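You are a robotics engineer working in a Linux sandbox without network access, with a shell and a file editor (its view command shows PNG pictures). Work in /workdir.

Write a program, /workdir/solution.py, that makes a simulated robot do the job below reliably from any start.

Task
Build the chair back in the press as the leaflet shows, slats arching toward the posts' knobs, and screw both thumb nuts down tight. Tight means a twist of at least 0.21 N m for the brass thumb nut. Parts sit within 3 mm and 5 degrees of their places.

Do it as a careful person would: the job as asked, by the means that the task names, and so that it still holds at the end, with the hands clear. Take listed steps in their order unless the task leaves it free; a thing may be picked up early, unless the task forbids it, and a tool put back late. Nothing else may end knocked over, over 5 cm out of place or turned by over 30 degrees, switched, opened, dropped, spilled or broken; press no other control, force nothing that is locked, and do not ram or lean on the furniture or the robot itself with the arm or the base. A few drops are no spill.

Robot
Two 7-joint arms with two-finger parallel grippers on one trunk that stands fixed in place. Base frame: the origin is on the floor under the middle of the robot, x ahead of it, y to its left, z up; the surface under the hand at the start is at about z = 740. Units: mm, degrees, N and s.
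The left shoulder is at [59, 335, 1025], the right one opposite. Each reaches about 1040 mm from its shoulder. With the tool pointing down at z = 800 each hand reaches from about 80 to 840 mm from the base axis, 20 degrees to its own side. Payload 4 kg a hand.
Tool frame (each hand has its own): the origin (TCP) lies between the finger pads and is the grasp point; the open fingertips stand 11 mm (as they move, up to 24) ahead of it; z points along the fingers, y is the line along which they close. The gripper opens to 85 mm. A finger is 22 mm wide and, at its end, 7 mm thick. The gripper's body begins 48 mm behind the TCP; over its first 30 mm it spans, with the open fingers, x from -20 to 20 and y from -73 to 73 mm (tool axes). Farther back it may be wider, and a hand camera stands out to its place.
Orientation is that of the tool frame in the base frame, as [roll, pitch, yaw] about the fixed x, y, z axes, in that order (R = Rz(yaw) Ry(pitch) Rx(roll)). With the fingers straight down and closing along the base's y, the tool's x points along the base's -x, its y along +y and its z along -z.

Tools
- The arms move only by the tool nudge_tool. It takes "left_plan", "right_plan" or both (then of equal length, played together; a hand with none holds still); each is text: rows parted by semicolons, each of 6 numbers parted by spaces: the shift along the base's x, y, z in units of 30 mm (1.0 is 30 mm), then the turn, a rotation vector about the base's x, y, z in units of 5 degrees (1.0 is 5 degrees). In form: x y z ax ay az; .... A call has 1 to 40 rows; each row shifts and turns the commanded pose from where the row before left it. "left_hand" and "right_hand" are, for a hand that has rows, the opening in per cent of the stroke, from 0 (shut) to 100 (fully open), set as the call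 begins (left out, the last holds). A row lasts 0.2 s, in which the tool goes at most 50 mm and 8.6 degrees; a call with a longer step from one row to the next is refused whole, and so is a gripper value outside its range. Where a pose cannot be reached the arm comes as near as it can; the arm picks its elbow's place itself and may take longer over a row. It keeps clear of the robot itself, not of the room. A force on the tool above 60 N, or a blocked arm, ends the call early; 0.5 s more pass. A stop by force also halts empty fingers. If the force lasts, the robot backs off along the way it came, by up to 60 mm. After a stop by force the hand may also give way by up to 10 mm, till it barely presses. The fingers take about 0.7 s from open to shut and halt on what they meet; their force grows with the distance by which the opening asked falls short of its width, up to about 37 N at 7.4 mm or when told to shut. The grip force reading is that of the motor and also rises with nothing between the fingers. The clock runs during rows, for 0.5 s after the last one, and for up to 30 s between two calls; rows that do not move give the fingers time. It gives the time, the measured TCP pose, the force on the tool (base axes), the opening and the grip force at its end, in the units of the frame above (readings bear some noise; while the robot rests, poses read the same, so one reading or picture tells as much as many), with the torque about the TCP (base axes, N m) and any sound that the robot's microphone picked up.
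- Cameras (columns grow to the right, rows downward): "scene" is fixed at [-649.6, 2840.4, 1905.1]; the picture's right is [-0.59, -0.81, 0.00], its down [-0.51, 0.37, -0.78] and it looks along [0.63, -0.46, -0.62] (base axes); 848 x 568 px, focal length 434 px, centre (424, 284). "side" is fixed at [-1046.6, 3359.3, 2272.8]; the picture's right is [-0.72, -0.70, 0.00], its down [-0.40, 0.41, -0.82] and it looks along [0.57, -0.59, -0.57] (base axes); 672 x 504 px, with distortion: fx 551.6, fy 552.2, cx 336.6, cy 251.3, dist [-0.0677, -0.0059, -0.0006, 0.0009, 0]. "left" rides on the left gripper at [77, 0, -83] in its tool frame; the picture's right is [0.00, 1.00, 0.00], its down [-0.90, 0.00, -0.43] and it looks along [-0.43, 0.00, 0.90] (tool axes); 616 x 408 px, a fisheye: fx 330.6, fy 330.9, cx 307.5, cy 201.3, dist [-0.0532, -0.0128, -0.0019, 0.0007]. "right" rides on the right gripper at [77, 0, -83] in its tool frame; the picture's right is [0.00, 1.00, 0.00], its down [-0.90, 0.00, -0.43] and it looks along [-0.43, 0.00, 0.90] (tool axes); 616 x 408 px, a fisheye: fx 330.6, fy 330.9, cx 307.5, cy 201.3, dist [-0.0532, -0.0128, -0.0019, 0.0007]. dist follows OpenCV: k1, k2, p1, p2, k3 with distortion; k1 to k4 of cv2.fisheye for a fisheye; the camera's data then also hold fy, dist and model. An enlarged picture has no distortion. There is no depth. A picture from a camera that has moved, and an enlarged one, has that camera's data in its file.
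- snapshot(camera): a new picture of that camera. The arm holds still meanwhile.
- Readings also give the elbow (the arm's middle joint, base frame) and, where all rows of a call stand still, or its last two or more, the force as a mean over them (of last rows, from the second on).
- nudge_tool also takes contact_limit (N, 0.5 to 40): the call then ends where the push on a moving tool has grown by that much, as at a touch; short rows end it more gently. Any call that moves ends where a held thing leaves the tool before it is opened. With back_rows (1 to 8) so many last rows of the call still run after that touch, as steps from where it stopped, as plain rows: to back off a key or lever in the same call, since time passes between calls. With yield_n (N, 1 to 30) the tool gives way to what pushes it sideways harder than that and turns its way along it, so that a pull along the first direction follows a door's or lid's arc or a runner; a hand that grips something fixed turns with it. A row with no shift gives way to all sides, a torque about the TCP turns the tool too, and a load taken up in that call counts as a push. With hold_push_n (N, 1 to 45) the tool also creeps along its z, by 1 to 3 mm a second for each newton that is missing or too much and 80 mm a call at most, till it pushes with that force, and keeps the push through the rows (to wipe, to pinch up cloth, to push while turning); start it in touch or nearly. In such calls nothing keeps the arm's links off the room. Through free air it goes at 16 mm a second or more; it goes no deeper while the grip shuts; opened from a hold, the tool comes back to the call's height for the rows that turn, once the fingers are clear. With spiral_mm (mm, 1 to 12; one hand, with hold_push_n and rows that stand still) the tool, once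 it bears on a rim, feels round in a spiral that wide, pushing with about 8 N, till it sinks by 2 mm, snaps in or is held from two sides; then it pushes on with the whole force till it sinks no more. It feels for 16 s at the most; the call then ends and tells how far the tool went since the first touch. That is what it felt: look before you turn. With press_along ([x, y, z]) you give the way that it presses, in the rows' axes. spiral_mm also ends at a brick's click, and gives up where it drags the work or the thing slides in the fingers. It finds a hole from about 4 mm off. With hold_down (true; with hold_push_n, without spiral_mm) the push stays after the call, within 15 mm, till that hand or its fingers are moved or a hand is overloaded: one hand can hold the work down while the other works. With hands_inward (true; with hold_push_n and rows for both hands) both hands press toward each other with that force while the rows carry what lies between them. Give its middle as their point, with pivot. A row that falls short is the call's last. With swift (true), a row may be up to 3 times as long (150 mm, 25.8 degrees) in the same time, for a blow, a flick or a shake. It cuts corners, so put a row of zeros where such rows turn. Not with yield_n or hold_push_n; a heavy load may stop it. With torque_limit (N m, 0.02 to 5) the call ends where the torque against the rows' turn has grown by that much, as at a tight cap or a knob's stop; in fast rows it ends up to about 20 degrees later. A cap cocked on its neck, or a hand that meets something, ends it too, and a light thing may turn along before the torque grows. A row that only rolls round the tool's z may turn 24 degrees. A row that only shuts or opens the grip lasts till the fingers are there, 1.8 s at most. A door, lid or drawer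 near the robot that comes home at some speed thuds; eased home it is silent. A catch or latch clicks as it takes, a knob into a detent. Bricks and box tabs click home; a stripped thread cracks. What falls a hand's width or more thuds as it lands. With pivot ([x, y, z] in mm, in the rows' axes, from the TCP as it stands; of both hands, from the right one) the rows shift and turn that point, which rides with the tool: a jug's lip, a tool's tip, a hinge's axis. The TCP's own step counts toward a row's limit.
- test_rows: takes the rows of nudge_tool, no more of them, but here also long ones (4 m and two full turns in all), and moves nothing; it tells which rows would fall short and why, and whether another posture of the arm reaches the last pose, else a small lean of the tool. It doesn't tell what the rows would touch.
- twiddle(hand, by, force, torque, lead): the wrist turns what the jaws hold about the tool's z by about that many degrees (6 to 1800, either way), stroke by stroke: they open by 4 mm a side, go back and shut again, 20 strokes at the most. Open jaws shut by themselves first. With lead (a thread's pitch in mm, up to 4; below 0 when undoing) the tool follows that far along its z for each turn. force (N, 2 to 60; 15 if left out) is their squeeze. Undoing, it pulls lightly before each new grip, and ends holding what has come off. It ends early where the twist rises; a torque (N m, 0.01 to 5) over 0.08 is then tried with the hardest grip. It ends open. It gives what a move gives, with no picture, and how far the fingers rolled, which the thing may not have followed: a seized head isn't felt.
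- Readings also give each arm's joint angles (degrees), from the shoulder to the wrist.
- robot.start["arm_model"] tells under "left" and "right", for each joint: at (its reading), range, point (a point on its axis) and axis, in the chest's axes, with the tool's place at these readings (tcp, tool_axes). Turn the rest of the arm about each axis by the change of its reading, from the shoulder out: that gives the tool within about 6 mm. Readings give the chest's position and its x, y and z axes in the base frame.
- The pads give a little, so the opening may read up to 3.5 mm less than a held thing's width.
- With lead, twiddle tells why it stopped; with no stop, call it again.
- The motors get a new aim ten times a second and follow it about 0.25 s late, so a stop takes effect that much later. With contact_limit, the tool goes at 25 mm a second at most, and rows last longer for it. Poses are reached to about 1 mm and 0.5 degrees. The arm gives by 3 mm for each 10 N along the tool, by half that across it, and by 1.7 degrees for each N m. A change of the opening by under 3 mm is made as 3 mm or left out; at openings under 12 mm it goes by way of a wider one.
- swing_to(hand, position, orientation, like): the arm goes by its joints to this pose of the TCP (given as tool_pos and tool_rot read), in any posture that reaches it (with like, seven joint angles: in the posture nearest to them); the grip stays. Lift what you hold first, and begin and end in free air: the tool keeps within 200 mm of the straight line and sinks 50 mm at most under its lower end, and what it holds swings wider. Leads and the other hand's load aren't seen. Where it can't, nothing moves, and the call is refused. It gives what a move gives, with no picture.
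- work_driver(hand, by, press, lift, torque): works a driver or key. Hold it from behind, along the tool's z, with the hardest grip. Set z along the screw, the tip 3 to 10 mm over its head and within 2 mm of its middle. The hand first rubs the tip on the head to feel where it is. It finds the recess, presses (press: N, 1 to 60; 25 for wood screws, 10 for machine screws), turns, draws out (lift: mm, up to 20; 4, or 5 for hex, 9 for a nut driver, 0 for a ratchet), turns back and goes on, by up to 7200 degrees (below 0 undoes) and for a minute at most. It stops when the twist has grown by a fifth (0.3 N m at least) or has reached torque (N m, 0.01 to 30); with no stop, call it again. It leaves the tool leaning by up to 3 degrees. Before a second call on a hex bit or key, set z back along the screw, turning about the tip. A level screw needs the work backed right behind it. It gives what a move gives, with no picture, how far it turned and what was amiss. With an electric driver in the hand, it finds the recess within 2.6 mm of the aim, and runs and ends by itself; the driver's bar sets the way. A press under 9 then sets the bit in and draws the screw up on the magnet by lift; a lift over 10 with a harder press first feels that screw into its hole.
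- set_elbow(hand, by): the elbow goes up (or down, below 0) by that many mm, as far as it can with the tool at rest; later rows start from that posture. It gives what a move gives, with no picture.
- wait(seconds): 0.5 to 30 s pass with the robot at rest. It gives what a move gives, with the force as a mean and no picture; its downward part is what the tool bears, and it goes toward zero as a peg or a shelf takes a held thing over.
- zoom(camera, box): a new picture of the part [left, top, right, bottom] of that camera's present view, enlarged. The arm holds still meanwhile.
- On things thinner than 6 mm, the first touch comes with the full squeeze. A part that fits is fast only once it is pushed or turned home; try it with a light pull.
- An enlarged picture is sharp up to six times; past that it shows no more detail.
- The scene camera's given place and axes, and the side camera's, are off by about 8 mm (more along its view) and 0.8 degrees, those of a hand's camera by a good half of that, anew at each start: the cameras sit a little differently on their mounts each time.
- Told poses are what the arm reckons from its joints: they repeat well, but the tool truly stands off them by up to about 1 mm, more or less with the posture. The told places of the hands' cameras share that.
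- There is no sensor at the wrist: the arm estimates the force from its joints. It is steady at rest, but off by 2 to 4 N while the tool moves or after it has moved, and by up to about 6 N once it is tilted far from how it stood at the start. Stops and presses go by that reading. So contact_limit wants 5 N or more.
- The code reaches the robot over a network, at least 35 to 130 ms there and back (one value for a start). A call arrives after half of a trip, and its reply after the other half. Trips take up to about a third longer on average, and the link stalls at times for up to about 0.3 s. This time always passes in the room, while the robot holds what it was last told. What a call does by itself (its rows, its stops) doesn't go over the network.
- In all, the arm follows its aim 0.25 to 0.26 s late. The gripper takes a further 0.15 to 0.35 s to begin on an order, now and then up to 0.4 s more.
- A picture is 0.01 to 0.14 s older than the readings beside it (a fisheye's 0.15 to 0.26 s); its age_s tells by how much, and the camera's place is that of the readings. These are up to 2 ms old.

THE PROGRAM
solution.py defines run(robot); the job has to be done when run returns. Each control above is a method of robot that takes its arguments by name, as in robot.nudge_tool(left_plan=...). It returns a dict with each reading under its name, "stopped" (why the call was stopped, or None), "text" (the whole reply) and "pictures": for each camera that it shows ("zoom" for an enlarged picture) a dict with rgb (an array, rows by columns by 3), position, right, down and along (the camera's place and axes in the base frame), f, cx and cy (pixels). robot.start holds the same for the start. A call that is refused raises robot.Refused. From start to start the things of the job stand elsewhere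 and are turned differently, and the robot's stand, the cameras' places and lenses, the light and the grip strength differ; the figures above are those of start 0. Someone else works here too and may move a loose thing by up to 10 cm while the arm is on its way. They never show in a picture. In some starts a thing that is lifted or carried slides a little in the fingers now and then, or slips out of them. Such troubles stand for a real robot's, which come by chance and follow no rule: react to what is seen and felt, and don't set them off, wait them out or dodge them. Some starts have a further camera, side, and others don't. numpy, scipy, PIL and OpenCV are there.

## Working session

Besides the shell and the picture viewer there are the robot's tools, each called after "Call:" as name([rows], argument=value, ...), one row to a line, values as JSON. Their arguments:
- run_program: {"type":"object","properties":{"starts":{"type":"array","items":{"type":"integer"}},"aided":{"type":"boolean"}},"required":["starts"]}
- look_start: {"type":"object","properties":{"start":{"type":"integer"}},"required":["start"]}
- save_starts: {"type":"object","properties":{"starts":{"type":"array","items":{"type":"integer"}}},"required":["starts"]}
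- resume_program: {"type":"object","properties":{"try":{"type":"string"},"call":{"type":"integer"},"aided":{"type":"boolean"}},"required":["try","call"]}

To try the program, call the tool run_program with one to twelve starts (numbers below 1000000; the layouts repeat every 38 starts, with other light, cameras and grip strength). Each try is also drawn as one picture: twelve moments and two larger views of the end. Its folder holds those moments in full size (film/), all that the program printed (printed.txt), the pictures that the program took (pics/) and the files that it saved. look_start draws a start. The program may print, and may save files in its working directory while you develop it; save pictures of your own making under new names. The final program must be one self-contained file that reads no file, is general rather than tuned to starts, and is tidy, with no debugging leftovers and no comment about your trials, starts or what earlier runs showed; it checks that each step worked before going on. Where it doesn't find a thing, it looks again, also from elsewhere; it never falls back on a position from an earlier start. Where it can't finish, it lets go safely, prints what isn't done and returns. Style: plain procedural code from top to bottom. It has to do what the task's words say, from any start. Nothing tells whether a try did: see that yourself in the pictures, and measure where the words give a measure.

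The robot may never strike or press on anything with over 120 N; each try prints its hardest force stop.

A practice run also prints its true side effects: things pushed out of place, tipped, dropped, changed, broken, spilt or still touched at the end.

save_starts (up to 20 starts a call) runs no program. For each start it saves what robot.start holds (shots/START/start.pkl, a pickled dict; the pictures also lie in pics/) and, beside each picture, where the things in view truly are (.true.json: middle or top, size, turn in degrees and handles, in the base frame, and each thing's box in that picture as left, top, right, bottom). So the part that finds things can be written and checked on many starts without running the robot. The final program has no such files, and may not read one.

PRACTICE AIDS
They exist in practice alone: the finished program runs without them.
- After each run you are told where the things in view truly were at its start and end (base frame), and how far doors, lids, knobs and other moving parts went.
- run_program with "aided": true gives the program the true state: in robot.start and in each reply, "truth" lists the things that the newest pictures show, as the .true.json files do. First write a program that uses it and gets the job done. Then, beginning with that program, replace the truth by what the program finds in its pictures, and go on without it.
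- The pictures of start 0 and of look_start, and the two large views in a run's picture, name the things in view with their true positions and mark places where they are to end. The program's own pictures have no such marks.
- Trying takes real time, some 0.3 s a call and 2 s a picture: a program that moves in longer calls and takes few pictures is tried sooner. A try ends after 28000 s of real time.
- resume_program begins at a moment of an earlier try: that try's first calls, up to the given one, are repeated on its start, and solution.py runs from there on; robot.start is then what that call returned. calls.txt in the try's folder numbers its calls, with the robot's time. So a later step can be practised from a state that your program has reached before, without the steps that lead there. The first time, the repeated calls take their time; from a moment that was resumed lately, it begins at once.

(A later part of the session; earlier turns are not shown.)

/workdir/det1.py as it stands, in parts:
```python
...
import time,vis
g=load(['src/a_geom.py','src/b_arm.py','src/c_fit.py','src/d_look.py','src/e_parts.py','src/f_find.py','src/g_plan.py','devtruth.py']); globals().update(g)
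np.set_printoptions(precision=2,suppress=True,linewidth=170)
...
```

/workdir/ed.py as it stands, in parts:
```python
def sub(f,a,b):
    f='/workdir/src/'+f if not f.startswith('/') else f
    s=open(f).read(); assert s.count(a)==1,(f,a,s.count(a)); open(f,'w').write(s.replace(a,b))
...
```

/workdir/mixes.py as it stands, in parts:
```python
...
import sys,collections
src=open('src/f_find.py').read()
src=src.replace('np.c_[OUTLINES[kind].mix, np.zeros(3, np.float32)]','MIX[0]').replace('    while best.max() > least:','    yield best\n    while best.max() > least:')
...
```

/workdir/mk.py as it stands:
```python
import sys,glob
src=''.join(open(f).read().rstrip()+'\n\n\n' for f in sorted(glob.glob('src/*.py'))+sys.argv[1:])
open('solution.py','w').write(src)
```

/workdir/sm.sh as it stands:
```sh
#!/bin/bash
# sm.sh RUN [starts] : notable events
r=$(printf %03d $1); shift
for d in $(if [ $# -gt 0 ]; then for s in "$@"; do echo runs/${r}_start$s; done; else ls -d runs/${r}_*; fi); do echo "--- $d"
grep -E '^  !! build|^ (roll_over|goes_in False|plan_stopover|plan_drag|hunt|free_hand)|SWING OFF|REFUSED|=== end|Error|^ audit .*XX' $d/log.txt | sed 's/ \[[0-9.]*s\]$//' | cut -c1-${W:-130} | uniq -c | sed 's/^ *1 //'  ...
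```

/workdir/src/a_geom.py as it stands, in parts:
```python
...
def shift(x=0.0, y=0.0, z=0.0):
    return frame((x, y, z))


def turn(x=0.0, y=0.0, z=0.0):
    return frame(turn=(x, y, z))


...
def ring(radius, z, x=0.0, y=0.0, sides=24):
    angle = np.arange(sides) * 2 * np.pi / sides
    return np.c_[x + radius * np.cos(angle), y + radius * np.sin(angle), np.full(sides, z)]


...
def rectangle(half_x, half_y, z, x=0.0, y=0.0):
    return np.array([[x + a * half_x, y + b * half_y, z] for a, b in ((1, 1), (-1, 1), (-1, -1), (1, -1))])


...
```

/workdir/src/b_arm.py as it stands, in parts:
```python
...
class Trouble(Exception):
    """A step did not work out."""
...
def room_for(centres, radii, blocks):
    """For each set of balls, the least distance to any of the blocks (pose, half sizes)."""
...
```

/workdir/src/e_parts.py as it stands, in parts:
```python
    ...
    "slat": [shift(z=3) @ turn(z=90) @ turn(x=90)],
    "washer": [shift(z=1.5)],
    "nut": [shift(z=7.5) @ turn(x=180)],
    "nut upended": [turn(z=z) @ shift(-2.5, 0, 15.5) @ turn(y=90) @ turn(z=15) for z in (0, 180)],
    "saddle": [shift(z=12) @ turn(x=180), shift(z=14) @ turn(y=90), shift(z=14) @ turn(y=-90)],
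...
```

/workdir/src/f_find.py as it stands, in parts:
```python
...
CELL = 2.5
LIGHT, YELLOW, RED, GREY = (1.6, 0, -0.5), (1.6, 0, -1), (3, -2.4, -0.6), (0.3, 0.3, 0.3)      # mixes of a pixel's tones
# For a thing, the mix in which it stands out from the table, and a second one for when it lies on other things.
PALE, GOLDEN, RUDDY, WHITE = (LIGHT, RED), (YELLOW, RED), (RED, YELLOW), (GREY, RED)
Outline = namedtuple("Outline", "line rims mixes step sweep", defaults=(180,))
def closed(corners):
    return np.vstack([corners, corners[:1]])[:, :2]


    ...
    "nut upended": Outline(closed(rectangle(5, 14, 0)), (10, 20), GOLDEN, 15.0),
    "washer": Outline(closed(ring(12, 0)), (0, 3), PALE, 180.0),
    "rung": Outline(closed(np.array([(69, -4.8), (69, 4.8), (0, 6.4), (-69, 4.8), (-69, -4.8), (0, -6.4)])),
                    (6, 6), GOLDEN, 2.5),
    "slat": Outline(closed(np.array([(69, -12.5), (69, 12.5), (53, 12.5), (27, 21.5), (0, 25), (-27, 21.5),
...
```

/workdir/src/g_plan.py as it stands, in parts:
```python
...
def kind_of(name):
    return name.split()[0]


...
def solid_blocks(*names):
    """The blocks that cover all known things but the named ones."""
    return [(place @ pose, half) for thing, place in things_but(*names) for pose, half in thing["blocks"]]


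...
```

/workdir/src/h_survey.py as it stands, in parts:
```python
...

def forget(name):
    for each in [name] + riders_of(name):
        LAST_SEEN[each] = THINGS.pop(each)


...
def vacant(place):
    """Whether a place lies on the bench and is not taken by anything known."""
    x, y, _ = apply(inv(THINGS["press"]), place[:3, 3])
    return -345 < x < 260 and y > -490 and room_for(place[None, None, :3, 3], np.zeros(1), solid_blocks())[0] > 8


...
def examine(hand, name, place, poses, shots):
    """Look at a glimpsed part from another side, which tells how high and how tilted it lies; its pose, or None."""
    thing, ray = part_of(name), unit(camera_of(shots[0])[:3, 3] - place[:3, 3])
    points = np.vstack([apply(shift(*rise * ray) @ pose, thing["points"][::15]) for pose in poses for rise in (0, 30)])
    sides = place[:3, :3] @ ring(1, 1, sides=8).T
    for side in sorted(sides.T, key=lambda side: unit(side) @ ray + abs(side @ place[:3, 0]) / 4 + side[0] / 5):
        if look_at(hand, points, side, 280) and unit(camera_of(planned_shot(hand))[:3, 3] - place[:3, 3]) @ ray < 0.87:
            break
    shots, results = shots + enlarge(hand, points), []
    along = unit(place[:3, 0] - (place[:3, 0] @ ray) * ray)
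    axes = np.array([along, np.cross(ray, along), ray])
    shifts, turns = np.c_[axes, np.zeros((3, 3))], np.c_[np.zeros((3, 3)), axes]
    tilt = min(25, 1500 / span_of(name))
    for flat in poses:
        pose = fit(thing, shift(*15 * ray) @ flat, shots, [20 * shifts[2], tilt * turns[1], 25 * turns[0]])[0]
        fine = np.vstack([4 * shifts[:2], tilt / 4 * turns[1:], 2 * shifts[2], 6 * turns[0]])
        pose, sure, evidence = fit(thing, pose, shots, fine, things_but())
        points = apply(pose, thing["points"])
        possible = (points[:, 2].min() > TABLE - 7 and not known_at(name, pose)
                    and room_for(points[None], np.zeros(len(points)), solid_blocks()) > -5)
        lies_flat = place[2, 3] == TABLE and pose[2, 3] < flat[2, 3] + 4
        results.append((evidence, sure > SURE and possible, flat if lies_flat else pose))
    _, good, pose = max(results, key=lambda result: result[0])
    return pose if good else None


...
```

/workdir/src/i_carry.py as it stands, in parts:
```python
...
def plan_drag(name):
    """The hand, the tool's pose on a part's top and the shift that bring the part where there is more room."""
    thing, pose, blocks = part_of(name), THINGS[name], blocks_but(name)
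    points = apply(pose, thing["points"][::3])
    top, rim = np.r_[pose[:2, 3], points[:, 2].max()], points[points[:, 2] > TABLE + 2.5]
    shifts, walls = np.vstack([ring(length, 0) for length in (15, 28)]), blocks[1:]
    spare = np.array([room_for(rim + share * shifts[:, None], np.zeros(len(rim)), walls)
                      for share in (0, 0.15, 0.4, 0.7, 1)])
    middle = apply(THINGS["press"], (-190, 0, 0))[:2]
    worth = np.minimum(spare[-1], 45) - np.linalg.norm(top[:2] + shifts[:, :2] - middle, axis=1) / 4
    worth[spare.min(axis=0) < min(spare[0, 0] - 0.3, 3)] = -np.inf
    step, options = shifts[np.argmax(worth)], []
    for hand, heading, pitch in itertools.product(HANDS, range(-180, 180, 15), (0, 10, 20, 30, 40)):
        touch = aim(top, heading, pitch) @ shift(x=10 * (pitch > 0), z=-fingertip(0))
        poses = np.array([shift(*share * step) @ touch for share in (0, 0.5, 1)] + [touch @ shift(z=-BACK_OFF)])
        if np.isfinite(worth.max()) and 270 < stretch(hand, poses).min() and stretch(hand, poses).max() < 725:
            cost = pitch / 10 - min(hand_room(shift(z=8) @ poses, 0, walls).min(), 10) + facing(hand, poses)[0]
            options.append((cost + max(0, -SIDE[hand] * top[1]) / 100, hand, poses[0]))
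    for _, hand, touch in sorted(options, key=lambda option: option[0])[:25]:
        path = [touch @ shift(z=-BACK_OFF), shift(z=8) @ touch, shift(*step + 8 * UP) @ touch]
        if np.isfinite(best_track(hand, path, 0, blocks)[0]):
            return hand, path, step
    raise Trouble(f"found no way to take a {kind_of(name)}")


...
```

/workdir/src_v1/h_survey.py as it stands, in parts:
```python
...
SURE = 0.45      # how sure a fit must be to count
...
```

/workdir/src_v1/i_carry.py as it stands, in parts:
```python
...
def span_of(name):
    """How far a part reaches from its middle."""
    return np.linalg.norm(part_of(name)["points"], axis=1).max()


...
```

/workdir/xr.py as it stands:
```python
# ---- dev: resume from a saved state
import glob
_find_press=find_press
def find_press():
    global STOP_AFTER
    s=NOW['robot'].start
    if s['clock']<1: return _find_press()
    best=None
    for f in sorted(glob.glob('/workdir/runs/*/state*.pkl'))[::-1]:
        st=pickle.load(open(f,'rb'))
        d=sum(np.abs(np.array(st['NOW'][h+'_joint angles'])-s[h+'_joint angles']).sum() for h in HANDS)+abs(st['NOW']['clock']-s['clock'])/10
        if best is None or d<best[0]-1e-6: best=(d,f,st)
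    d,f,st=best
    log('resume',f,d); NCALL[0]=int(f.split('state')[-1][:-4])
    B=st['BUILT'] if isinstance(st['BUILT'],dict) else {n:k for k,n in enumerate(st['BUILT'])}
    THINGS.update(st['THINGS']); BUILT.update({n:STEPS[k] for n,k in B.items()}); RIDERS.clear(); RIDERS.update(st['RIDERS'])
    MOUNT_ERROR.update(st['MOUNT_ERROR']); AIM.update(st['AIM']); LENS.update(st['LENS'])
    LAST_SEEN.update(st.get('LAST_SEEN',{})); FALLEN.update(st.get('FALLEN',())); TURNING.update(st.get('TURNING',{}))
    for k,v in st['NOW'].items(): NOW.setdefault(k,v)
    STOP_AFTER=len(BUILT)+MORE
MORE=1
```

```bash
cd /workdir; cat > e9.py <<'EOF'
from ed import *
sub('e_parts.py','''    "washer": [shift(z=1.5)],
''','''    "washer": [shift(z=1.5)],
    "washer upended": [shift(z=12) @ turn(y=90)],
''')
sub('f_find.py','''    "washer": Outline(closed(ring(12, 0)), (0, 3), PALE, 180.0),
''','''    "washer": Outline(closed(ring(12, 0)), (0, 3), PALE, 180.0),
    "washer upended": Outline(closed(rectangle(1.5, 10, 0)), (3, 21), PALE, 15.0),
''')
sub('f_find.py','''LIGHT, YELLOW, RED, GREY = (1.6, 0, -0.5), (1.6, 0, -1), (3, -2.4, -0.6), (0.3, 0.3, 0.3)      # mixes of a pixel's tones
# For a thing, the mix in which it stands out from the table, and a second one for when it lies on other things.
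''','''LIGHT, YELLOW, RED, GREY = (1.6, 0, -0.5), (1.6, 0, -1), (3, -2.4, -0.6), (0.3, 0.3, 0.3)
# For a thing, the mix of tones in which it stands out from the table, and a second for when it lies on other things.
''')
sub('h_survey.py','''        results.append((evidence, sure > SURE and possible, flat if lies_flat else pose))
''','''        plain = sure > SURE and evidence > (60 if span_of(name) > 60 else 33)
        results.append((evidence, plain and possible, flat if lies_flat else pose))
''')
sub('h_survey.py','''    return -345 < x < 260 and y > -490 and room_for(place[None, None, :3, 3], np.zeros(1), solid_blocks())[0] > 8
''','''    spare = room_for(place[None, None, :3, 3], np.zeros(1), solid_blocks())[0]
    return -345 < x < 260 and -490 < y < 580 and spare > 8
''')
sub('i_carry.py','''    raise Trouble(f"found no way to take a {kind_of(name)}")
''','''    forget(name)
    raise Trouble(f"found no way to take a {kind_of(name)}")
''')
EOF
python3 e9.py; python3 mk.py; awk 'length>120' src/[a-k]*.py; cat st.py; timeout 500 python3 cover.py 46 93 washer 4
```

```text
import os; os.environ['OMP_NUM_THREADS']='1'
from dv import *
import numpy as np
np.set_printoptions(precision=1,suppress=True,linewidth=200)
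def state(run,start,call):
    g=env(); st=pickle.load(open('runs/%03d_start%d/state%d.pkl'%(run,start,call),'rb'))
    g['THINGS'].update(st['THINGS']); g['BUILT'].update({n:g['STEPS'][k] for n,k in st['BUILT'].items()}); g['RIDERS'].clear(); g['RIDERS'].update(st['RIDERS'])
    for k in('MOUNT_ERROR','AIM','LENS','NOW','LAST_SEEN'): g[k].update(st[k])
    return g
washer press [604. -40.]
  way 0 [126.  34.   2.] 165 put 3s
  way 0 [-113.  131.    2.] 20 put 3s
  way 0 [123. -48.   2.] -85 stop put 7s
  way 0 [-285.  382.    2.] 0 put 3s
  way 1 [-91. 155.  12.] -53 put 11s
  way 1 [ 102. -211.   12.] 69 put 3s
  way 1 [  78. -185.   12.] -12 drag drag drag stop put 121s
  way 1 [125.  65.  12.] 113 put 8s
```

```bash
cd /workdir; sed -i 's/^MORE=.*/MORE=2/' xr.py; python3 mk.py xr.py; ls runs | tail -3
```

```text
046_start97
046_start98
046_start99
```

Call:
resume_program(try="046_start93", call=438, aided=true)

```text
start 93: the program ran to its end; ended at 923 s after 215 calls; force stops 0; side effects: none; picture: runs/047_start93/film.png
truly, at the start (base frame, mm): ash chair post middle [354.0, -54.0, 754.0], turned -83.0 degrees; ash chair post middle [429.0, -67.0, 754.0], turned -91.0 degrees; short oak rung middle [357.0, 374.0, 818.0], turned -82.0 degrees; short oak rung middle [411.0, 381.0, 818.0], turned -82.0 degrees; short oak rung middle [466.0, 388.0, 818.0], turned -82.0 degrees; arched cherry slat middle [366.0, 302.0, 818.0], turned -82.0 degrees; arched cherry slat middle [421.0, 310.0, 818.0], turned -82.0 degrees; arched cherry slat middle [475.0, 317.0, 818.0], turned -82.0 degrees; walnut saddle block middle [545.0, -116.0, 752.0], turned -8.0 degrees; walnut saddle block middle [425.0, -416.0, 752.0], turned 22.0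 degrees; press bar middle [489.0, -70.0, 750.0], turned -89.0 degrees; steel washer middle [558.0, -375.0, 756.0], turned -90.0 degrees; steel washer middle [558.0, -445.0, 756.0], turned -90.0 degrees; brass thumb nut middle [493.0, -462.0, 747.0], turned 160.0 degrees; brass thumb nut middle [633.0, -328.0, 747.0], turned -134.0 degrees
truly, at the end (base frame, mm): ash chair post middle [603.0, -47.0, 782.0], turned -90.0 degrees; ash chair post middle [603.0, -47.0, 920.0], turned -90.0 degrees; short oak rung middle [603.0, 120.0, 851.0], turned -180.0 degrees; short oak rung middle [603.0, 0.0, 851.0], turned -74.0 degrees; short oak rung middle [603.0, 60.0, 851.0], turned -150.0 degrees; arched cherry slat middle [603.0, -71.0, 851.0], turned -90.0 degrees; arched cherry slat middle [603.0, -131.0, 851.0], turned -90.0 degrees; arched cherry slat middle [603.0, -191.0, 851.0], turned -90.0 degrees; walnut saddle block middle [603.0, -155.0, 934.0], turned -90.0 degrees; walnut saddle block middle [603.0, 91.0, 934.0], turned -90.0 degrees; press bar middle [603.0, -39.0, 956.0], turned -90.0 degrees; steel washer middle [603.0, -280.0, 967.0], turned 158.0 degrees; steel washer middle [602.0, 200.0, 967.0], turned 114.0 degrees; brass thumb nut middle [493.0, -462.0, 747.0], turned 160.0 degrees; brass thumb nut middle [633.0, -328.0, 747.0], turned -134.0 degrees; leaflet middle [826.0, -202.0, 873.0], turned -97.0 degrees
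```

```bash
cd /workdir; ./sm.sh 47; grep -nE "^ (examine|hunt|take|put|free_hand)|!!|===" runs/047_start93/log.txt | cut -c1-140; grep -E "fit[0-9]+ examine" runs/047_start93/log.txt | cut -c1-190| tail -4; python3 mk.py; rm -rf src_bak5; cp -r src src_bak5
```

```text
--- runs/047_start93
 hunt (464.4 -304.1 752.0 y-15.5 t90.0)
  !! build raised Trouble('could not get hold of the washer')
 hunt (396.1 -262.7 741.5 y-90.1 t0.0)
  !! build raised Trouble('could not get hold of the washer')
 hunt (345.3 -231.1 741.5 y-90.2 t0.0)
 plan_drag right (345.3 -231.1 775.2 y15.0 t180.0) [ 7.25 27.05  0.  ]
 hunt (347.8 -209.8 741.5 y-89.4 t0.0)
=== end clock 922 real 856
2:=== 11 built, at call 438 clock 658 real 599 missing ['washer 0']
68: examine (464.4 -304.1 752.0 y-15.5 t90.0) [3.4s]
69: hunt (464.4 -304.1 752.0 y-15.5 t90.0) [48.2s]
90: take  [10.6s]
110: put  [22.9s]
111:=== 12 built, at call 505 clock 731 real 681 missing []
131:  !! take raised Trouble('could not get hold of the washer')
132:  !! build raised Trouble('could not get hold of the washer')
133:=== 12 built, at call 517 clock 755 real 703 missing ['rest', 'nut 0', 'nut 1', 'washer 0']
182: examine (396.1 -262.7 741.5 y-90.1 t0.0) [3.7s]
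183: hunt (396.1 -262.7 741.5 y-90.1 t0.0) [24.7s]
201:  !! take raised Trouble('could not get hold of the washer')
202:  !! build raised Trouble('could not get hold of the washer')
203:=== 12 built, at call 559 clock 806 real 750 missing ['washer 0']
244: examine none [3.2s]
266: examine (345.3 -231.1 741.5 y-90.2 t0.0) [3.5s]
267: hunt (345.3 -231.1 741.5 y-90.2 t0.0) [40.6s]
281:=== 12 built, at call 608 clock 858 real 801 missing ['washer 0']
326: examine (347.8 -209.8 741.5 y-89.4 t0.0) [6.0s]
327: hunt (347.8 -209.8 741.5 y-89.4 t0.0) [26.9s]
343: take  [9.0s]
363: put  [17.1s]
364:=== 13 built, at call 653 clock 922 real 856 missing []
365:=== end clock 922 real 856
  fit90 examine washer 0 rr sure 0.49 ev 38 moved [  4.3   3.4 -13.4  -1.2  -1.9  -0.8] -> (345.1 -231.3 742.0 y-91.0 t2.2) true washer d[ 2.1 -0.3  1. ] y-109.0 t0 [0.0s]
  fit91 examine washer 0 rr sure 0.54 ev 52 moved [-0.1  0.9  0.4  0.7  1.4 -0.1] -> (345.0 -230.4 742.4 y-91.1 t0.7) true washer d[2.  0.6 1.4] y-109.0 t0 [0.0s]
  fit107 examine washer 0 rr sure 0.44 ev 43 moved [  3.    0.1 -15.6   4.5   0.5   0.9] -> (348.0 -209.8 740.6 y-88.6 t4.5) true washer d[-0.   1.2 -0.4] y-109.0 t0 [0.0s]
  fit108 examine washer 0 rr sure 0.55 ev 46 moved [ 0.  -0.2  0.  -0.8  0.2 -0.1] -> (348.0 -210.0 740.7 y-88.7 t3.7) true washer d[ 0.   1.  -0.3] y-109.0 t0 [0.0s]
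```

Call:
run_program(starts=[104,105,106,107,108,109,110,111,112,113,114,100], aided=true)

```text
start 104: the program ran to its end; ended at 1318 s after 790 calls; force stops 0; side effects: none; picture: runs/048_start104/film.png
truly, at the start (base frame, mm): ash chair post middle [452.0, -19.0, 754.0], turned -85.0 degrees; ash chair post middle [535.0, 27.0, 754.0], turned -91.0 degrees; short oak rung middle [499.0, 391.0, 818.0], turned -75.0 degrees; short oak rung middle [552.0, 405.0, 818.0], turned -75.0 degrees; short oak rung middle [605.0, 419.0, 818.0], turned -75.0 degrees; arched cherry slat middle [517.0, 322.0, 818.0], turned -75.0 degrees; arched cherry slat middle [570.0, 336.0, 818.0], turned -75.0 degrees; arched cherry slat middle [623.0, 350.0, 818.0], turned -75.0 degrees; walnut saddle block middle [435.0, -313.0, 752.0], turned -179.0 degrees; walnut saddle block middle [516.0, -403.0, 752.0], turned -83.0 degrees; press bar middle [590.0, 14.0, 750.0], turned -90.0 degrees; steel washer middle [719.0, -299.0, 756.0], turned -96.0 degrees; steel washer middle [712.0, -369.0, 756.0], turned -96.0 degrees; brass thumb nut middle [531.0, -326.0, 747.0], turned -64.0 degrees; brass thumb nut middle [644.0, -232.0, 747.0], turned 107.0 degrees
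truly, at the end (base frame, mm): ash chair post middle [703.0, 3.0, 782.0], turned -90.0 degrees; ash chair post middle [703.0, 3.0, 920.0], turned -90.0 degrees; short oak rung middle [703.0, 170.0, 851.0], turned -106.0 degrees; short oak rung middle [703.0, 110.0, 851.0], turned -102.0 degrees; short oak rung middle [703.0, 50.0, 851.0], turned -135.0 degrees; arched cherry slat middle [703.0, -21.0, 851.0], turned -90.0 degrees; arched cherry slat middle [703.0, -81.0, 851.0], turned -90.0 degrees; arched cherry slat middle [703.0, -141.0, 850.0], turned -90.0 degrees; walnut saddle block middle [703.0, 141.0, 934.0], turned -90.0 degrees; walnut saddle block middle [703.0, -106.0, 933.0], turned 90.0 degrees; press bar middle [704.0, 10.0, 955.0], turned -90.0 degrees; steel washer middle [703.0, -231.0, 966.0], turned -127.0 degrees; steel washer middle [703.0, 250.0, 967.0], turned -55.0 degrees; brass thumb nut middle [703.0, 250.0, 976.0], turned 82.0 degrees; brass thumb nut middle [703.0, -230.0, 975.0], turned -44.0 degrees
The chair back is in the press and both thumb nuts are tight.

start 105: the program ran to its end; ended at 1170 s after 703 calls; force stops 0; side effects: none; picture: runs/048_start105/film.png
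truly, at the start (base frame, mm): ash chair post middle [358.0, -81.0, 754.0], turned -86.0 degrees; ash chair post middle [428.0, -42.0, 754.0], turned -87.0 degrees; short oak rung middle [364.0, 385.0, 818.0], turned -82.0 degrees; short oak rung middle [419.0, 392.0, 818.0], turned -82.0 degrees; short oak rung middle [473.0, 400.0, 818.0], turned -82.0 degrees; arched cherry slat middle [374.0, 314.0, 818.0], turned -82.0 degrees; arched cherry slat middle [428.0, 321.0, 818.0], turned -82.0 degrees; arched cherry slat middle [483.0, 329.0, 818.0], turned -82.0 degrees; walnut saddle block middle [491.0, -442.0, 752.0], turned 51.0 degrees; walnut saddle block middle [412.0, -355.0, 752.0], turned 123.0 degrees; press bar middle [491.0, -59.0, 750.0], turned -89.0 degrees; steel washer middle [587.0, -359.0, 756.0], turned -93.0 degrees; steel washer middle [583.0, -429.0, 756.0], turned -93.0 degrees; brass thumb nut middle [653.0, -392.0, 747.0], turned 12.0 degrees; brass thumb nut middle [336.0, -429.0, 747.0], turned -158.0 degrees; parts block middle [423.0, 360.0, 751.0], turned -82.0 degrees
truly, at the end (base frame, mm): ash chair post middle [603.0, -47.0, 782.0], turned -90.0 degrees; ash chair post middle [604.0, -47.0, 919.0], turned -90.0 degrees; short oak rung middle [603.0, 120.0, 851.0], turned -165.0 degrees; short oak rung middle [603.0, 60.0, 851.0], turned -150.0 degrees; short oak rung middle [603.0, 0.0, 851.0], turned -120.0 degrees; arched cherry slat middle [603.0, -131.0, 850.0], turned -90.0 degrees; arched cherry slat middle [604.0, -191.0, 850.0], turned -90.0 degrees; arched cherry slat middle [603.0, -71.0, 851.0], turned -90.0 degrees; walnut saddle block middle [604.0, -155.0, 933.0], turned 90.0 degrees; walnut saddle block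 middle [604.0, 89.0, 934.0], turned 90.0 degrees; press bar middle [604.0, -40.0, 955.0], turned -90.0 degrees; steel washer middle [604.0, -280.0, 966.0], turned -80.0 degrees; steel washer middle [604.0, 199.0, 967.0], turned -23.0 degrees; brass thumb nut middle [603.0, -280.0, 975.0], turned 124.0 degrees; brass thumb nut middle [603.0, 200.0, 976.0], turned 28.0 degrees
The chair back is in the press and both thumb nuts are tight.

start 106: the program ran to its end; ended at 1285 s after 755 calls; force stops 0; side effects: none; picture: runs/048_start106/film.png
truly, at the start (base frame, mm): ash chair post middle [388.0, -138.0, 754.0], turned -89.0 degrees; ash chair post middle [462.0, -42.0, 754.0], turned -87.0 degrees; short oak rung middle [458.0, 388.0, 818.0], turned -109.0 degrees; short oak rung middle [510.0, 371.0, 818.0], turned -109.0 degrees; short oak rung middle [562.0, 353.0, 818.0], turned -109.0 degrees; arched cherry slat middle [434.0, 320.0, 818.0], turned -109.0 degrees; arched cherry slat middle [486.0, 303.0, 818.0], turned -109.0 degrees; arched cherry slat middle [539.0, 285.0, 818.0], turned -109.0 degrees; walnut saddle block middle [415.0, -442.0, 752.0], turned 157.0 degrees; walnut saddle block middle [519.0, -419.0, 752.0], turned 36.0 degrees; press bar middle [533.0, -81.0, 750.0], turned -92.0 degrees; steel washer middle [616.0, -353.0, 756.0], turned -91.0 degrees; steel washer middle [615.0, -423.0, 756.0], turned -91.0 degrees; brass thumb nut middle [685.0, -351.0, 747.0], turned 52.0 degrees; brass thumb nut middle [684.0, -461.0, 747.0], turned -122.0 degrees
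truly, at the end (base frame, mm): ash chair post middle [653.0, -47.0, 782.0], turned -90.0 degrees; ash chair post middle [653.0, -48.0, 920.0], turned -90.0 degrees; short oak rung middle [653.0, 120.0, 851.0], turned -165.0 degrees; short oak rung middle [653.0, 59.0, 851.0], turned -150.0 degrees; short oak rung middle [653.0, 0.0, 851.0], turned -136.0 degrees; arched cherry slat middle [653.0, -71.0, 851.0], turned -90.0 degrees; arched cherry slat middle [653.0, -131.0, 851.0], turned -90.0 degrees; arched cherry slat middle [653.0, -191.0, 850.0], turned -90.0 degrees; walnut saddle block middle [652.0, 88.0, 934.0], turned -90.0 degrees; walnut saddle block middle [653.0, -156.0, 933.0], turned 90.0 degrees; press bar middle [654.0, -40.0, 955.0], turned -90.0 degrees; steel washer middle [653.0, 200.0, 967.0], turned -143.0 degrees; steel washer middle [654.0, -280.0, 966.0], turned -69.0 degrees; brass thumb nut middle [653.0, -280.0, 975.0], turned -170.0 degrees; brass thumb nut middle [653.0, 200.0, 976.0], turned 19.0 degrees
The chair back is in the press and both thumb nuts are tight.

start 107: the program ran to its end; ended at 1225 s after 718 calls; force stops 0; side effects: none; picture: runs/048_start107/film.png
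truly, at the start (base frame, mm): ash chair post middle [350.0, 60.0, 754.0], turned -92.0 degrees; ash chair post middle [424.0, -77.0, 754.0], turned -88.0 degrees; short oak rung middle [379.0, 421.0, 818.0], turned -103.0 degrees; short oak rung middle [433.0, 409.0, 818.0], turned -103.0 degrees; short oak rung middle [487.0, 397.0, 818.0], turned -103.0 degrees; arched cherry slat middle [363.0, 351.0, 818.0], turned -103.0 degrees; arched cherry slat middle [417.0, 339.0, 818.0], turned -103.0 degrees; arched cherry slat middle [471.0, 327.0, 818.0], turned -103.0 degrees; walnut saddle block middle [331.0, -378.0, 752.0], turned -164.0 degrees; walnut saddle block middle [525.0, -340.0, 752.0], turned 16.0 degrees; press bar middle [502.0, -7.0, 750.0], turned -87.0 degrees; steel washer middle [597.0, -319.0, 756.0], turned -72.0 degrees; steel washer middle [618.0, -386.0, 756.0], turned -72.0 degrees; brass thumb nut middle [408.0, -342.0, 747.0], turned -81.0 degrees; brass thumb nut middle [690.0, -332.0, 747.0], turned 101.0 degrees; parts block middle [426.0, 377.0, 751.0], turned -103.0 degrees
truly, at the end (base frame, mm): ash chair post middle [603.0, 3.0, 782.0], turned -90.0 degrees; ash chair post middle [604.0, 3.0, 919.0], turned -90.0 degrees; short oak rung middle [603.0, 170.0, 851.0], turned -180.0 degrees; short oak rung middle [603.0, 110.0, 851.0], turned -150.0 degrees; short oak rung middle [603.0, 50.0, 851.0], turned -121.0 degrees; arched cherry slat middle [603.0, -21.0, 851.0], turned -90.0 degrees; arched cherry slat middle [604.0, -81.0, 850.0], turned -90.0 degrees; arched cherry slat middle [604.0, -141.0, 850.0], turned -90.0 degrees; walnut saddle block middle [604.0, -106.0, 933.0], turned 90.0 degrees; walnut saddle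 block middle [604.0, 140.0, 934.0], turned 90.0 degrees; press bar middle [604.0, 10.0, 955.0], turned -90.0 degrees; steel washer middle [604.0, 250.0, 967.0], turned -8.0 degrees; steel washer middle [603.0, -230.0, 966.0], turned -53.0 degrees; brass thumb nut middle [603.0, 250.0, 976.0], turned -30.0 degrees; brass thumb nut middle [603.0, -230.0, 975.0], turned -91.0 degrees
The chair back is in the press and both thumb nuts are tight.

start 108: the program ran to its end; ended at 1251 s after 783 calls; force stops 0; side effects: none; picture: runs/048_start108/film.png
truly, at the start (base frame, mm): ash chair post middle [397.0, -119.0, 754.0], turned -92.0 degrees; ash chair post middle [460.0, -44.0, 754.0], turned -90.0 degrees; short oak rung middle [479.0, 388.0, 818.0], turned -111.0 degrees; short oak rung middle [530.0, 368.0, 818.0], turned -111.0 degrees; short oak rung middle [582.0, 348.0, 818.0], turned -111.0 degrees; arched cherry slat middle [453.0, 321.0, 818.0], turned -111.0 degrees; arched cherry slat middle [504.0, 301.0, 818.0], turned -111.0 degrees; arched cherry slat middle [556.0, 281.0, 818.0], turned -111.0 degrees; walnut saddle block middle [473.0, -354.0, 752.0], turned -107.0 degrees; walnut saddle block middle [428.0, -423.0, 752.0], turned 61.0 degrees; press bar middle [540.0, -50.0, 750.0], turned -93.0 degrees; steel washer middle [613.0, -354.0, 756.0], turned -87.0 degrees; steel washer middle [617.0, -424.0, 756.0], turned -87.0 degrees; brass thumb nut middle [691.0, -444.0, 747.0], turned -42.0 degrees; brass thumb nut middle [531.0, -416.0, 747.0], turned 120.0 degrees
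truly, at the end (base frame, mm): ash chair post middle [653.0, -47.0, 782.0], turned -90.0 degrees; ash chair post middle [654.0, -48.0, 920.0], turned -90.0 degrees; short oak rung middle [653.0, 119.0, 851.0], turned -165.0 degrees; short oak rung middle [654.0, 59.0, 851.0], turned -180.0 degrees; short oak rung middle [653.0, -1.0, 851.0], turned -150.0 degrees; arched cherry slat middle [654.0, -72.0, 851.0], turned -90.0 degrees; arched cherry slat middle [654.0, -132.0, 851.0], turned -90.0 degrees; arched cherry slat middle [654.0, -192.0, 850.0], turned -90.0 degrees; walnut saddle block middle [654.0, -155.0, 933.0], turned -90.0 degrees; walnut saddle block middle [654.0, 90.0, 934.0], turned -90.0 degrees; press bar middle [654.0, -40.0, 955.0], turned -90.0 degrees; steel washer middle [653.0, 200.0, 967.0], turned -74.0 degrees; steel washer middle [654.0, -281.0, 966.0], turned -70.0 degrees; brass thumb nut middle [653.0, -280.0, 975.0], turned 163.0 degrees; brass thumb nut middle [653.0, 200.0, 976.0], turned -42.0 degrees
The chair back is in the press and both thumb nuts are tight.

start 109: the program ran to its end; ended at 1289 s after 817 calls; force stops 0; side effects: none; picture: runs/048_start109/film.png
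truly, at the start (base frame, mm): ash chair post middle [446.0, -88.0, 754.0], turned -95.0 degrees; ash chair post middle [542.0, -61.0, 754.0], turned -92.0 degrees; short oak rung middle [463.0, 333.0, 818.0], turned -91.0 degrees; short oak rung middle [518.0, 332.0, 818.0], turned -91.0 degrees; short oak rung middle [573.0, 331.0, 818.0], turned -91.0 degrees; arched cherry slat middle [462.0, 261.0, 818.0], turned -91.0 degrees; arched cherry slat middle [517.0, 260.0, 818.0], turned -91.0 degrees; arched cherry slat middle [572.0, 259.0, 818.0], turned -91.0 degrees; walnut saddle block middle [470.0, -483.0, 752.0], turned 25.0 degrees; walnut saddle block middle [545.0, -449.0, 752.0], turned 158.0 degrees; press bar middle [624.0, -122.0, 750.0], turned -93.0 degrees; steel washer middle [655.0, -435.0, 756.0], turned -89.0 degrees; steel washer middle [657.0, -505.0, 756.0], turned -89.0 degrees; brass thumb nut middle [454.0, -333.0, 747.0], turned 51.0 degrees; brass thumb nut middle [730.0, -384.0, 747.0], turned 56.0 degrees; parts block middle [517.0, 299.0, 751.0], turned -91.0 degrees
truly, at the end (base frame, mm): ash chair post middle [703.0, -97.0, 782.0], turned -90.0 degrees; ash chair post middle [703.0, -97.0, 920.0], turned -90.0 degrees; short oak rung middle [703.0, 70.0, 851.0], turned -105.0 degrees; short oak rung middle [703.0, 10.0, 851.0], turned -105.0 degrees; short oak rung middle [703.0, -50.0, 851.0], turned -105.0 degrees; arched cherry slat middle [703.0, -242.0, 850.0], turned -90.0 degrees; arched cherry slat middle [703.0, -182.0, 850.0], turned -90.0 degrees; arched cherry slat middle [703.0, -122.0, 851.0], turned -90.0 degrees; walnut saddle block middle [703.0, -206.0, 933.0], turned 90.0 degrees; walnut saddle block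 middle [703.0, 40.0, 934.0], turned -90.0 degrees; press bar middle [704.0, -90.0, 955.0], turned -90.0 degrees; steel washer middle [704.0, 149.0, 967.0], turned -45.0 degrees; steel washer middle [703.0, -331.0, 966.0], turned -69.0 degrees; brass thumb nut middle [703.0, 150.0, 976.0], turned -169.0 degrees; brass thumb nut middle [703.0, -330.0, 975.0], turned -176.0 degrees
The chair back is in the press and both thumb nuts are tight.

start 110: the program ran to its end; ended at 1323 s after 795 calls; force stops 0; side effects: none; picture: runs/048_start110/film.png
truly, at the start (base frame, mm): ash chair post middle [462.0, 22.0, 754.0], turned -94.0 degrees; ash chair post middle [521.0, -8.0, 754.0], turned -90.0 degrees; short oak rung middle [453.0, 387.0, 818.0], turned -89.0 degrees; short oak rung middle [508.0, 388.0, 818.0], turned -89.0 degrees; short oak rung middle [563.0, 389.0, 818.0], turned -89.0 degrees; arched cherry slat middle [455.0, 315.0, 818.0], turned -89.0 degrees; arched cherry slat middle [510.0, 316.0, 818.0], turned -89.0 degrees; arched cherry slat middle [565.0, 317.0, 818.0], turned -89.0 degrees; walnut saddle block middle [438.0, -364.0, 752.0], turned 108.0 degrees; walnut saddle block middle [525.0, -410.0, 752.0], turned -147.0 degrees; press bar middle [598.0, -2.0, 750.0], turned -94.0 degrees; steel washer middle [616.0, -309.0, 756.0], turned -75.0 degrees; steel washer middle [634.0, -377.0, 756.0], turned -75.0 degrees; brass thumb nut middle [508.0, -332.0, 747.0], turned -125.0 degrees; brass thumb nut middle [812.0, -408.0, 747.0], turned 90.0 degrees; washer rest middle [625.0, -343.0, 747.0], turned -75.0 degrees
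truly, at the end (base frame, mm): ash chair post middle [703.0, 3.0, 782.0], turned -90.0 degrees; ash chair post middle [703.0, 2.0, 920.0], turned -90.0 degrees; short oak rung middle [703.0, 169.0, 851.0], turned -105.0 degrees; short oak rung middle [703.0, 109.0, 851.0], turned -120.0 degrees; short oak rung middle [703.0, 49.0, 851.0], turned -120.0 degrees; arched cherry slat middle [703.0, -22.0, 851.0], turned -90.0 degrees; arched cherry slat middle [703.0, -82.0, 850.0], turned -90.0 degrees; arched cherry slat middle [703.0, -142.0, 850.0], turned -90.0 degrees; walnut saddle block middle [703.0, 139.0, 934.0], turned 90.0 degrees; walnut saddle block middle [704.0, -105.0, 933.0], turned -90.0 degrees; press bar middle [704.0, 9.0, 955.0], turned -90.0 degrees; steel washer middle [704.0, 250.0, 967.0], turned -97.0 degrees; steel washer middle [704.0, -230.0, 966.0], turned -54.0 degrees; brass thumb nut middle [703.0, 250.0, 976.0], turned 17.0 degrees; brass thumb nut middle [703.0, -230.0, 975.0], turned -141.0 degrees
The chair back is in the press and both thumb nuts are tight.

start 111: the program ran to its end; ended at 1247 s after 761 calls; force stops 0; side effects: none; picture: runs/048_start111/film.png
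truly, at the start (base frame, mm): ash chair post middle [443.0, -17.0, 754.0], turned 100.0 degrees; ash chair post middle [542.0, -32.0, 754.0], turned -90.0 degrees; short oak rung middle [543.0, 428.0, 818.0], turned -89.0 degrees; short oak rung middle [598.0, 429.0, 818.0], turned -89.0 degrees; short oak rung middle [653.0, 430.0, 818.0], turned -89.0 degrees; arched cherry slat middle [545.0, 356.0, 818.0], turned -89.0 degrees; arched cherry slat middle [600.0, 357.0, 818.0], turned -89.0 degrees; arched cherry slat middle [655.0, 358.0, 818.0], turned -89.0 degrees; walnut saddle block middle [748.0, -317.0, 752.0], turned -37.0 degrees; walnut saddle block middle [421.0, -396.0, 752.0], turned -149.0 degrees; press bar middle [610.0, 52.0, 750.0], turned -92.0 degrees; steel washer middle [598.0, -291.0, 756.0], turned -71.0 degrees; steel washer middle [621.0, -357.0, 756.0], turned -71.0 degrees; brass thumb nut middle [484.0, -301.0, 747.0], turned -109.0 degrees; brass thumb nut middle [501.0, -389.0, 747.0], turned 46.0 degrees; parts block middle [599.0, 396.0, 751.0], turned -89.0 degrees
truly, at the end (base frame, mm): ash chair post middle [703.0, 3.0, 782.0], turned -90.0 degrees; ash chair post middle [703.0, 3.0, 920.0], turned -90.0 degrees; short oak rung middle [703.0, 170.0, 851.0], turned -166.0 degrees; short oak rung middle [703.0, 110.0, 851.0], turned -120.0 degrees; short oak rung middle [703.0, 50.0, 851.0], turned -120.0 degrees; arched cherry slat middle [703.0, -21.0, 851.0], turned -90.0 degrees; arched cherry slat middle [703.0, -81.0, 851.0], turned -90.0 degrees; arched cherry slat middle [703.0, -141.0, 850.0], turned -90.0 degrees; walnut saddle block middle [704.0, -105.0, 933.0], turned -90.0 degrees; walnut saddle block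 middle [703.0, 140.0, 934.0], turned -90.0 degrees; press bar middle [704.0, 10.0, 955.0], turned -90.0 degrees; steel washer middle [704.0, 250.0, 967.0], turned -38.0 degrees; steel washer middle [704.0, -230.0, 966.0], turned -50.0 degrees; brass thumb nut middle [703.0, 250.0, 976.0], turned 4.0 degrees; brass thumb nut middle [703.0, -230.0, 975.0], turned -64.0 degrees
The chair back is in the press and both thumb nuts are tight.

start 112: the program ran to its end; ended at 1293 s after 816 calls; force stops 0; side effects: none; picture: runs/048_start112/film.png
truly, at the start (base frame, mm): ash chair post middle [391.0, 113.0, 754.0], turned -95.0 degrees; ash chair post middle [468.0, 45.0, 754.0], turned -91.0 degrees; short oak rung middle [480.0, 380.0, 818.0], turned -58.0 degrees; short oak rung middle [526.0, 410.0, 818.0], turned -58.0 degrees; short oak rung middle [573.0, 439.0, 818.0], turned -58.0 degrees; arched cherry slat middle [519.0, 320.0, 818.0], turned -58.0 degrees; arched cherry slat middle [565.0, 349.0, 818.0], turned -58.0 degrees; arched cherry slat middle [611.0, 379.0, 818.0], turned -58.0 degrees; walnut saddle block middle [456.0, -267.0, 752.0], turned 74.0 degrees; walnut saddle block middle [425.0, -410.0, 752.0], turned -156.0 degrees; press bar middle [529.0, -30.0, 750.0], turned -91.0 degrees; steel washer middle [661.0, -343.0, 756.0], turned -80.0 degrees; steel washer middle [672.0, -412.0, 756.0], turned -80.0 degrees; brass thumb nut middle [502.0, -359.0, 747.0], turned 47.0 degrees; brass thumb nut middle [593.0, -237.0, 747.0], turned 172.0 degrees
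truly, at the end (base frame, mm): ash chair post middle [653.0, 3.0, 782.0], turned -90.0 degrees; ash chair post middle [653.0, 3.0, 920.0], turned -90.0 degrees; short oak rung middle [653.0, 169.0, 851.0], turned -90.0 degrees; short oak rung middle [653.0, 109.0, 851.0], turned -90.0 degrees; short oak rung middle [653.0, 49.0, 851.0], turned -105.0 degrees; arched cherry slat middle [653.0, -141.0, 850.0], turned -90.0 degrees; arched cherry slat middle [653.0, -21.0, 851.0], turned -90.0 degrees; arched cherry slat middle [653.0, -81.0, 850.0], turned -90.0 degrees; walnut saddle block middle [653.0, 139.0, 934.0], turned 90.0 degrees; walnut saddle block middle [654.0, -105.0, 933.0], turned 89.0 degrees; press bar middle [654.0, 9.0, 955.0], turned -90.0 degrees; steel washer middle [654.0, 250.0, 967.0], turned -143.0 degrees; steel washer middle [654.0, -230.0, 966.0], turned -56.0 degrees; brass thumb nut middle [653.0, 250.0, 976.0], turned 155.0 degrees; brass thumb nut middle [653.0, -230.0, 975.0], turned -61.0 degrees
The chair back is in the press and both thumb nuts are tight.

start 113: the program ran to its end; ended at 1665 s after 982 calls; force stops 0; side effects: none; picture: runs/048_start113/film.png
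truly, at the start (base frame, mm): ash chair post middle [456.0, 90.0, 754.0], turned -90.0 degrees; ash chair post middle [513.0, -40.0, 754.0], turned -90.0 degrees; short oak rung middle [519.0, 438.0, 818.0], turned -79.0 degrees; short oak rung middle [573.0, 448.0, 818.0], turned -79.0 degrees; short oak rung middle [627.0, 458.0, 818.0], turned -79.0 degrees; arched cherry slat middle [532.0, 367.0, 818.0], turned -79.0 degrees; arched cherry slat middle [587.0, 377.0, 818.0], turned -79.0 degrees; arched cherry slat middle [641.0, 388.0, 818.0], turned -79.0 degrees; walnut saddle block middle [437.0, -164.0, 752.0], turned -2.0 degrees; walnut saddle block middle [479.0, -392.0, 752.0], turned -98.0 degrees; press bar middle [605.0, 7.0, 750.0], turned -96.0 degrees; steel washer middle [666.0, -325.0, 756.0], turned -75.0 degrees; steel washer middle [684.0, -393.0, 756.0], turned -75.0 degrees; brass thumb nut middle [577.0, -399.0, 747.0], turned 32.0 degrees; brass thumb nut middle [507.0, -317.0, 747.0], turned -146.0 degrees
truly, at the end (base frame, mm): ash chair post middle [703.0, 2.0, 782.0], turned -90.0 degrees; ash chair post middle [703.0, 2.0, 920.0], turned -90.0 degrees; short oak rung middle [703.0, 169.0, 851.0], turned -128.0 degrees; short oak rung middle [703.0, 109.0, 851.0], turned -105.0 degrees; short oak rung middle [703.0, 49.0, 851.0], turned -120.0 degrees; arched cherry slat middle [703.0, -22.0, 851.0], turned -90.0 degrees; arched cherry slat middle [703.0, -82.0, 850.0], turned -90.0 degrees; arched cherry slat middle [703.0, -142.0, 850.0], turned -90.0 degrees; walnut saddle block middle [703.0, 139.0, 934.0], turned 90.0 degrees; walnut saddle block middle [703.0, -106.0, 933.0], turned 90.0 degrees; press bar middle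 [704.0, 10.0, 955.0], turned -90.0 degrees; steel washer middle [704.0, 250.0, 967.0], turned -39.0 degrees; steel washer middle [704.0, -230.0, 966.0], turned -53.0 degrees; brass thumb nut middle [703.0, -230.0, 975.0], turned -142.0 degrees; brass thumb nut middle [703.0, 250.0, 976.0], turned 13.0 degrees
The chair back is in the press and both thumb nuts are tight.

start 114: the program ran to its end; ended at 1243 s after 718 calls; force stops 0; side effects: none; picture: runs/048_start114/film.png
truly, at the start (base frame, mm): ash chair post middle [361.0, -34.0, 754.0], turned -92.0 degrees; ash chair post middle [419.0, 93.0, 754.0], turned -89.0 degrees; short oak rung middle [450.0, 453.0, 818.0], turned -90.0 degrees; short oak rung middle [505.0, 454.0, 818.0], turned -90.0 degrees; short oak rung middle [560.0, 454.0, 818.0], turned -90.0 degrees; arched cherry slat middle [451.0, 382.0, 818.0], turned -90.0 degrees; arched cherry slat middle [506.0, 382.0, 818.0], turned -90.0 degrees; arched cherry slat middle [561.0, 382.0, 818.0], turned -90.0 degrees; walnut saddle block middle [436.0, -351.0, 752.0], turned -29.0 degrees; walnut saddle block middle [341.0, -377.0, 752.0], turned -174.0 degrees; press bar middle [521.0, 27.0, 750.0], turned -88.0 degrees; steel washer middle [621.0, -319.0, 756.0], turned -107.0 degrees; steel washer middle [601.0, -386.0, 756.0], turned -107.0 degrees; brass thumb nut middle [357.0, -292.0, 747.0], turned -87.0 degrees; brass thumb nut middle [414.0, -417.0, 747.0], turned -67.0 degrees; washer rest middle [611.0, -352.0, 747.0], turned -107.0 degrees
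truly, at the end (base frame, mm): ash chair post middle [603.0, 3.0, 782.0], turned -90.0 degrees; ash chair post middle [604.0, 3.0, 920.0], turned -90.0 degrees; short oak rung middle [603.0, 170.0, 851.0], turned -150.0 degrees; short oak rung middle [603.0, 110.0, 851.0], turned -165.0 degrees; short oak rung middle [603.0, 50.0, 851.0], turned -135.0 degrees; arched cherry slat middle [603.0, -21.0, 851.0], turned -90.0 degrees; arched cherry slat middle [604.0, -81.0, 850.0], turned -90.0 degrees; arched cherry slat middle [604.0, -141.0, 850.0], turned -90.0 degrees; walnut saddle block middle [603.0, 140.0, 934.0], turned -90.0 degrees; walnut saddle block middle [604.0, -105.0, 933.0], turned 90.0 degrees; press bar middle [604.0, 9.0, 955.0], turned -90.0 degrees; steel washer middle [604.0, 250.0, 967.0], turned -164.0 degrees; steel washer middle [604.0, -230.0, 966.0], turned -51.0 degrees; brass thumb nut middle [603.0, 250.0, 976.0], turned 25.0 degrees; brass thumb nut middle [603.0, -230.0, 975.0], turned 126.0 degrees
The chair back is in the press and both thumb nuts are tight.

start 100: the program ran to its end; ended at 1255 s after 719 calls; force stops 0; side effects: none; picture: runs/048_start100/film.png
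truly, at the start (base frame, mm): ash chair post middle [353.0, -105.0, 754.0], turned -87.0 degrees; ash chair post middle [463.0, 51.0, 754.0], turned -90.0 degrees; short oak rung middle [519.0, 421.0, 818.0], turned -106.0 degrees; short oak rung middle [572.0, 406.0, 818.0], turned -106.0 degrees; short oak rung middle [625.0, 391.0, 818.0], turned -106.0 degrees; arched cherry slat middle [500.0, 351.0, 818.0], turned -106.0 degrees; arched cherry slat middle [553.0, 336.0, 818.0], turned -106.0 degrees; arched cherry slat middle [606.0, 321.0, 818.0], turned -106.0 degrees; walnut saddle block middle [340.0, -387.0, 752.0], turned 97.0 degrees; walnut saddle block middle [482.0, -318.0, 752.0], turned 154.0 degrees; press bar middle [522.0, -10.0, 750.0], turned -93.0 degrees; steel washer middle [609.0, -343.0, 756.0], turned -92.0 degrees; steel washer middle [606.0, -412.0, 756.0], turned -92.0 degrees; brass thumb nut middle [402.0, -376.0, 747.0], turned 111.0 degrees; brass thumb nut middle [426.0, -208.0, 747.0], turned -99.0 degrees
truly, at the end (base frame, mm): ash chair post middle [603.0, 3.0, 782.0], turned -90.0 degrees; ash chair post middle [603.0, 3.0, 920.0], turned -90.0 degrees; short oak rung middle [603.0, 170.0, 851.0], turned -165.0 degrees; short oak rung middle [603.0, 110.0, 851.0], turned -150.0 degrees; short oak rung middle [603.0, 50.0, 851.0], turned -150.0 degrees; arched cherry slat middle [603.0, -21.0, 851.0], turned -90.0 degrees; arched cherry slat middle [604.0, -81.0, 850.0], turned -90.0 degrees; arched cherry slat middle [604.0, -141.0, 850.0], turned -90.0 degrees; walnut saddle block middle [603.0, 140.0, 934.0], turned 90.0 degrees; walnut saddle block middle [604.0, -105.0, 933.0], turned 90.0 degrees; press bar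 middle [603.0, 10.0, 955.0], turned -90.0 degrees; steel washer middle [604.0, 250.0, 967.0], turned -154.0 degrees; steel washer middle [604.0, -230.0, 966.0], turned -57.0 degrees; brass thumb nut middle [603.0, -230.0, 975.0], turned -24.0 degrees; brass thumb nut middle [603.0, 250.0, 976.0], turned 24.0 degrees
The chair back is in the press and both thumb nuts are tight.
```

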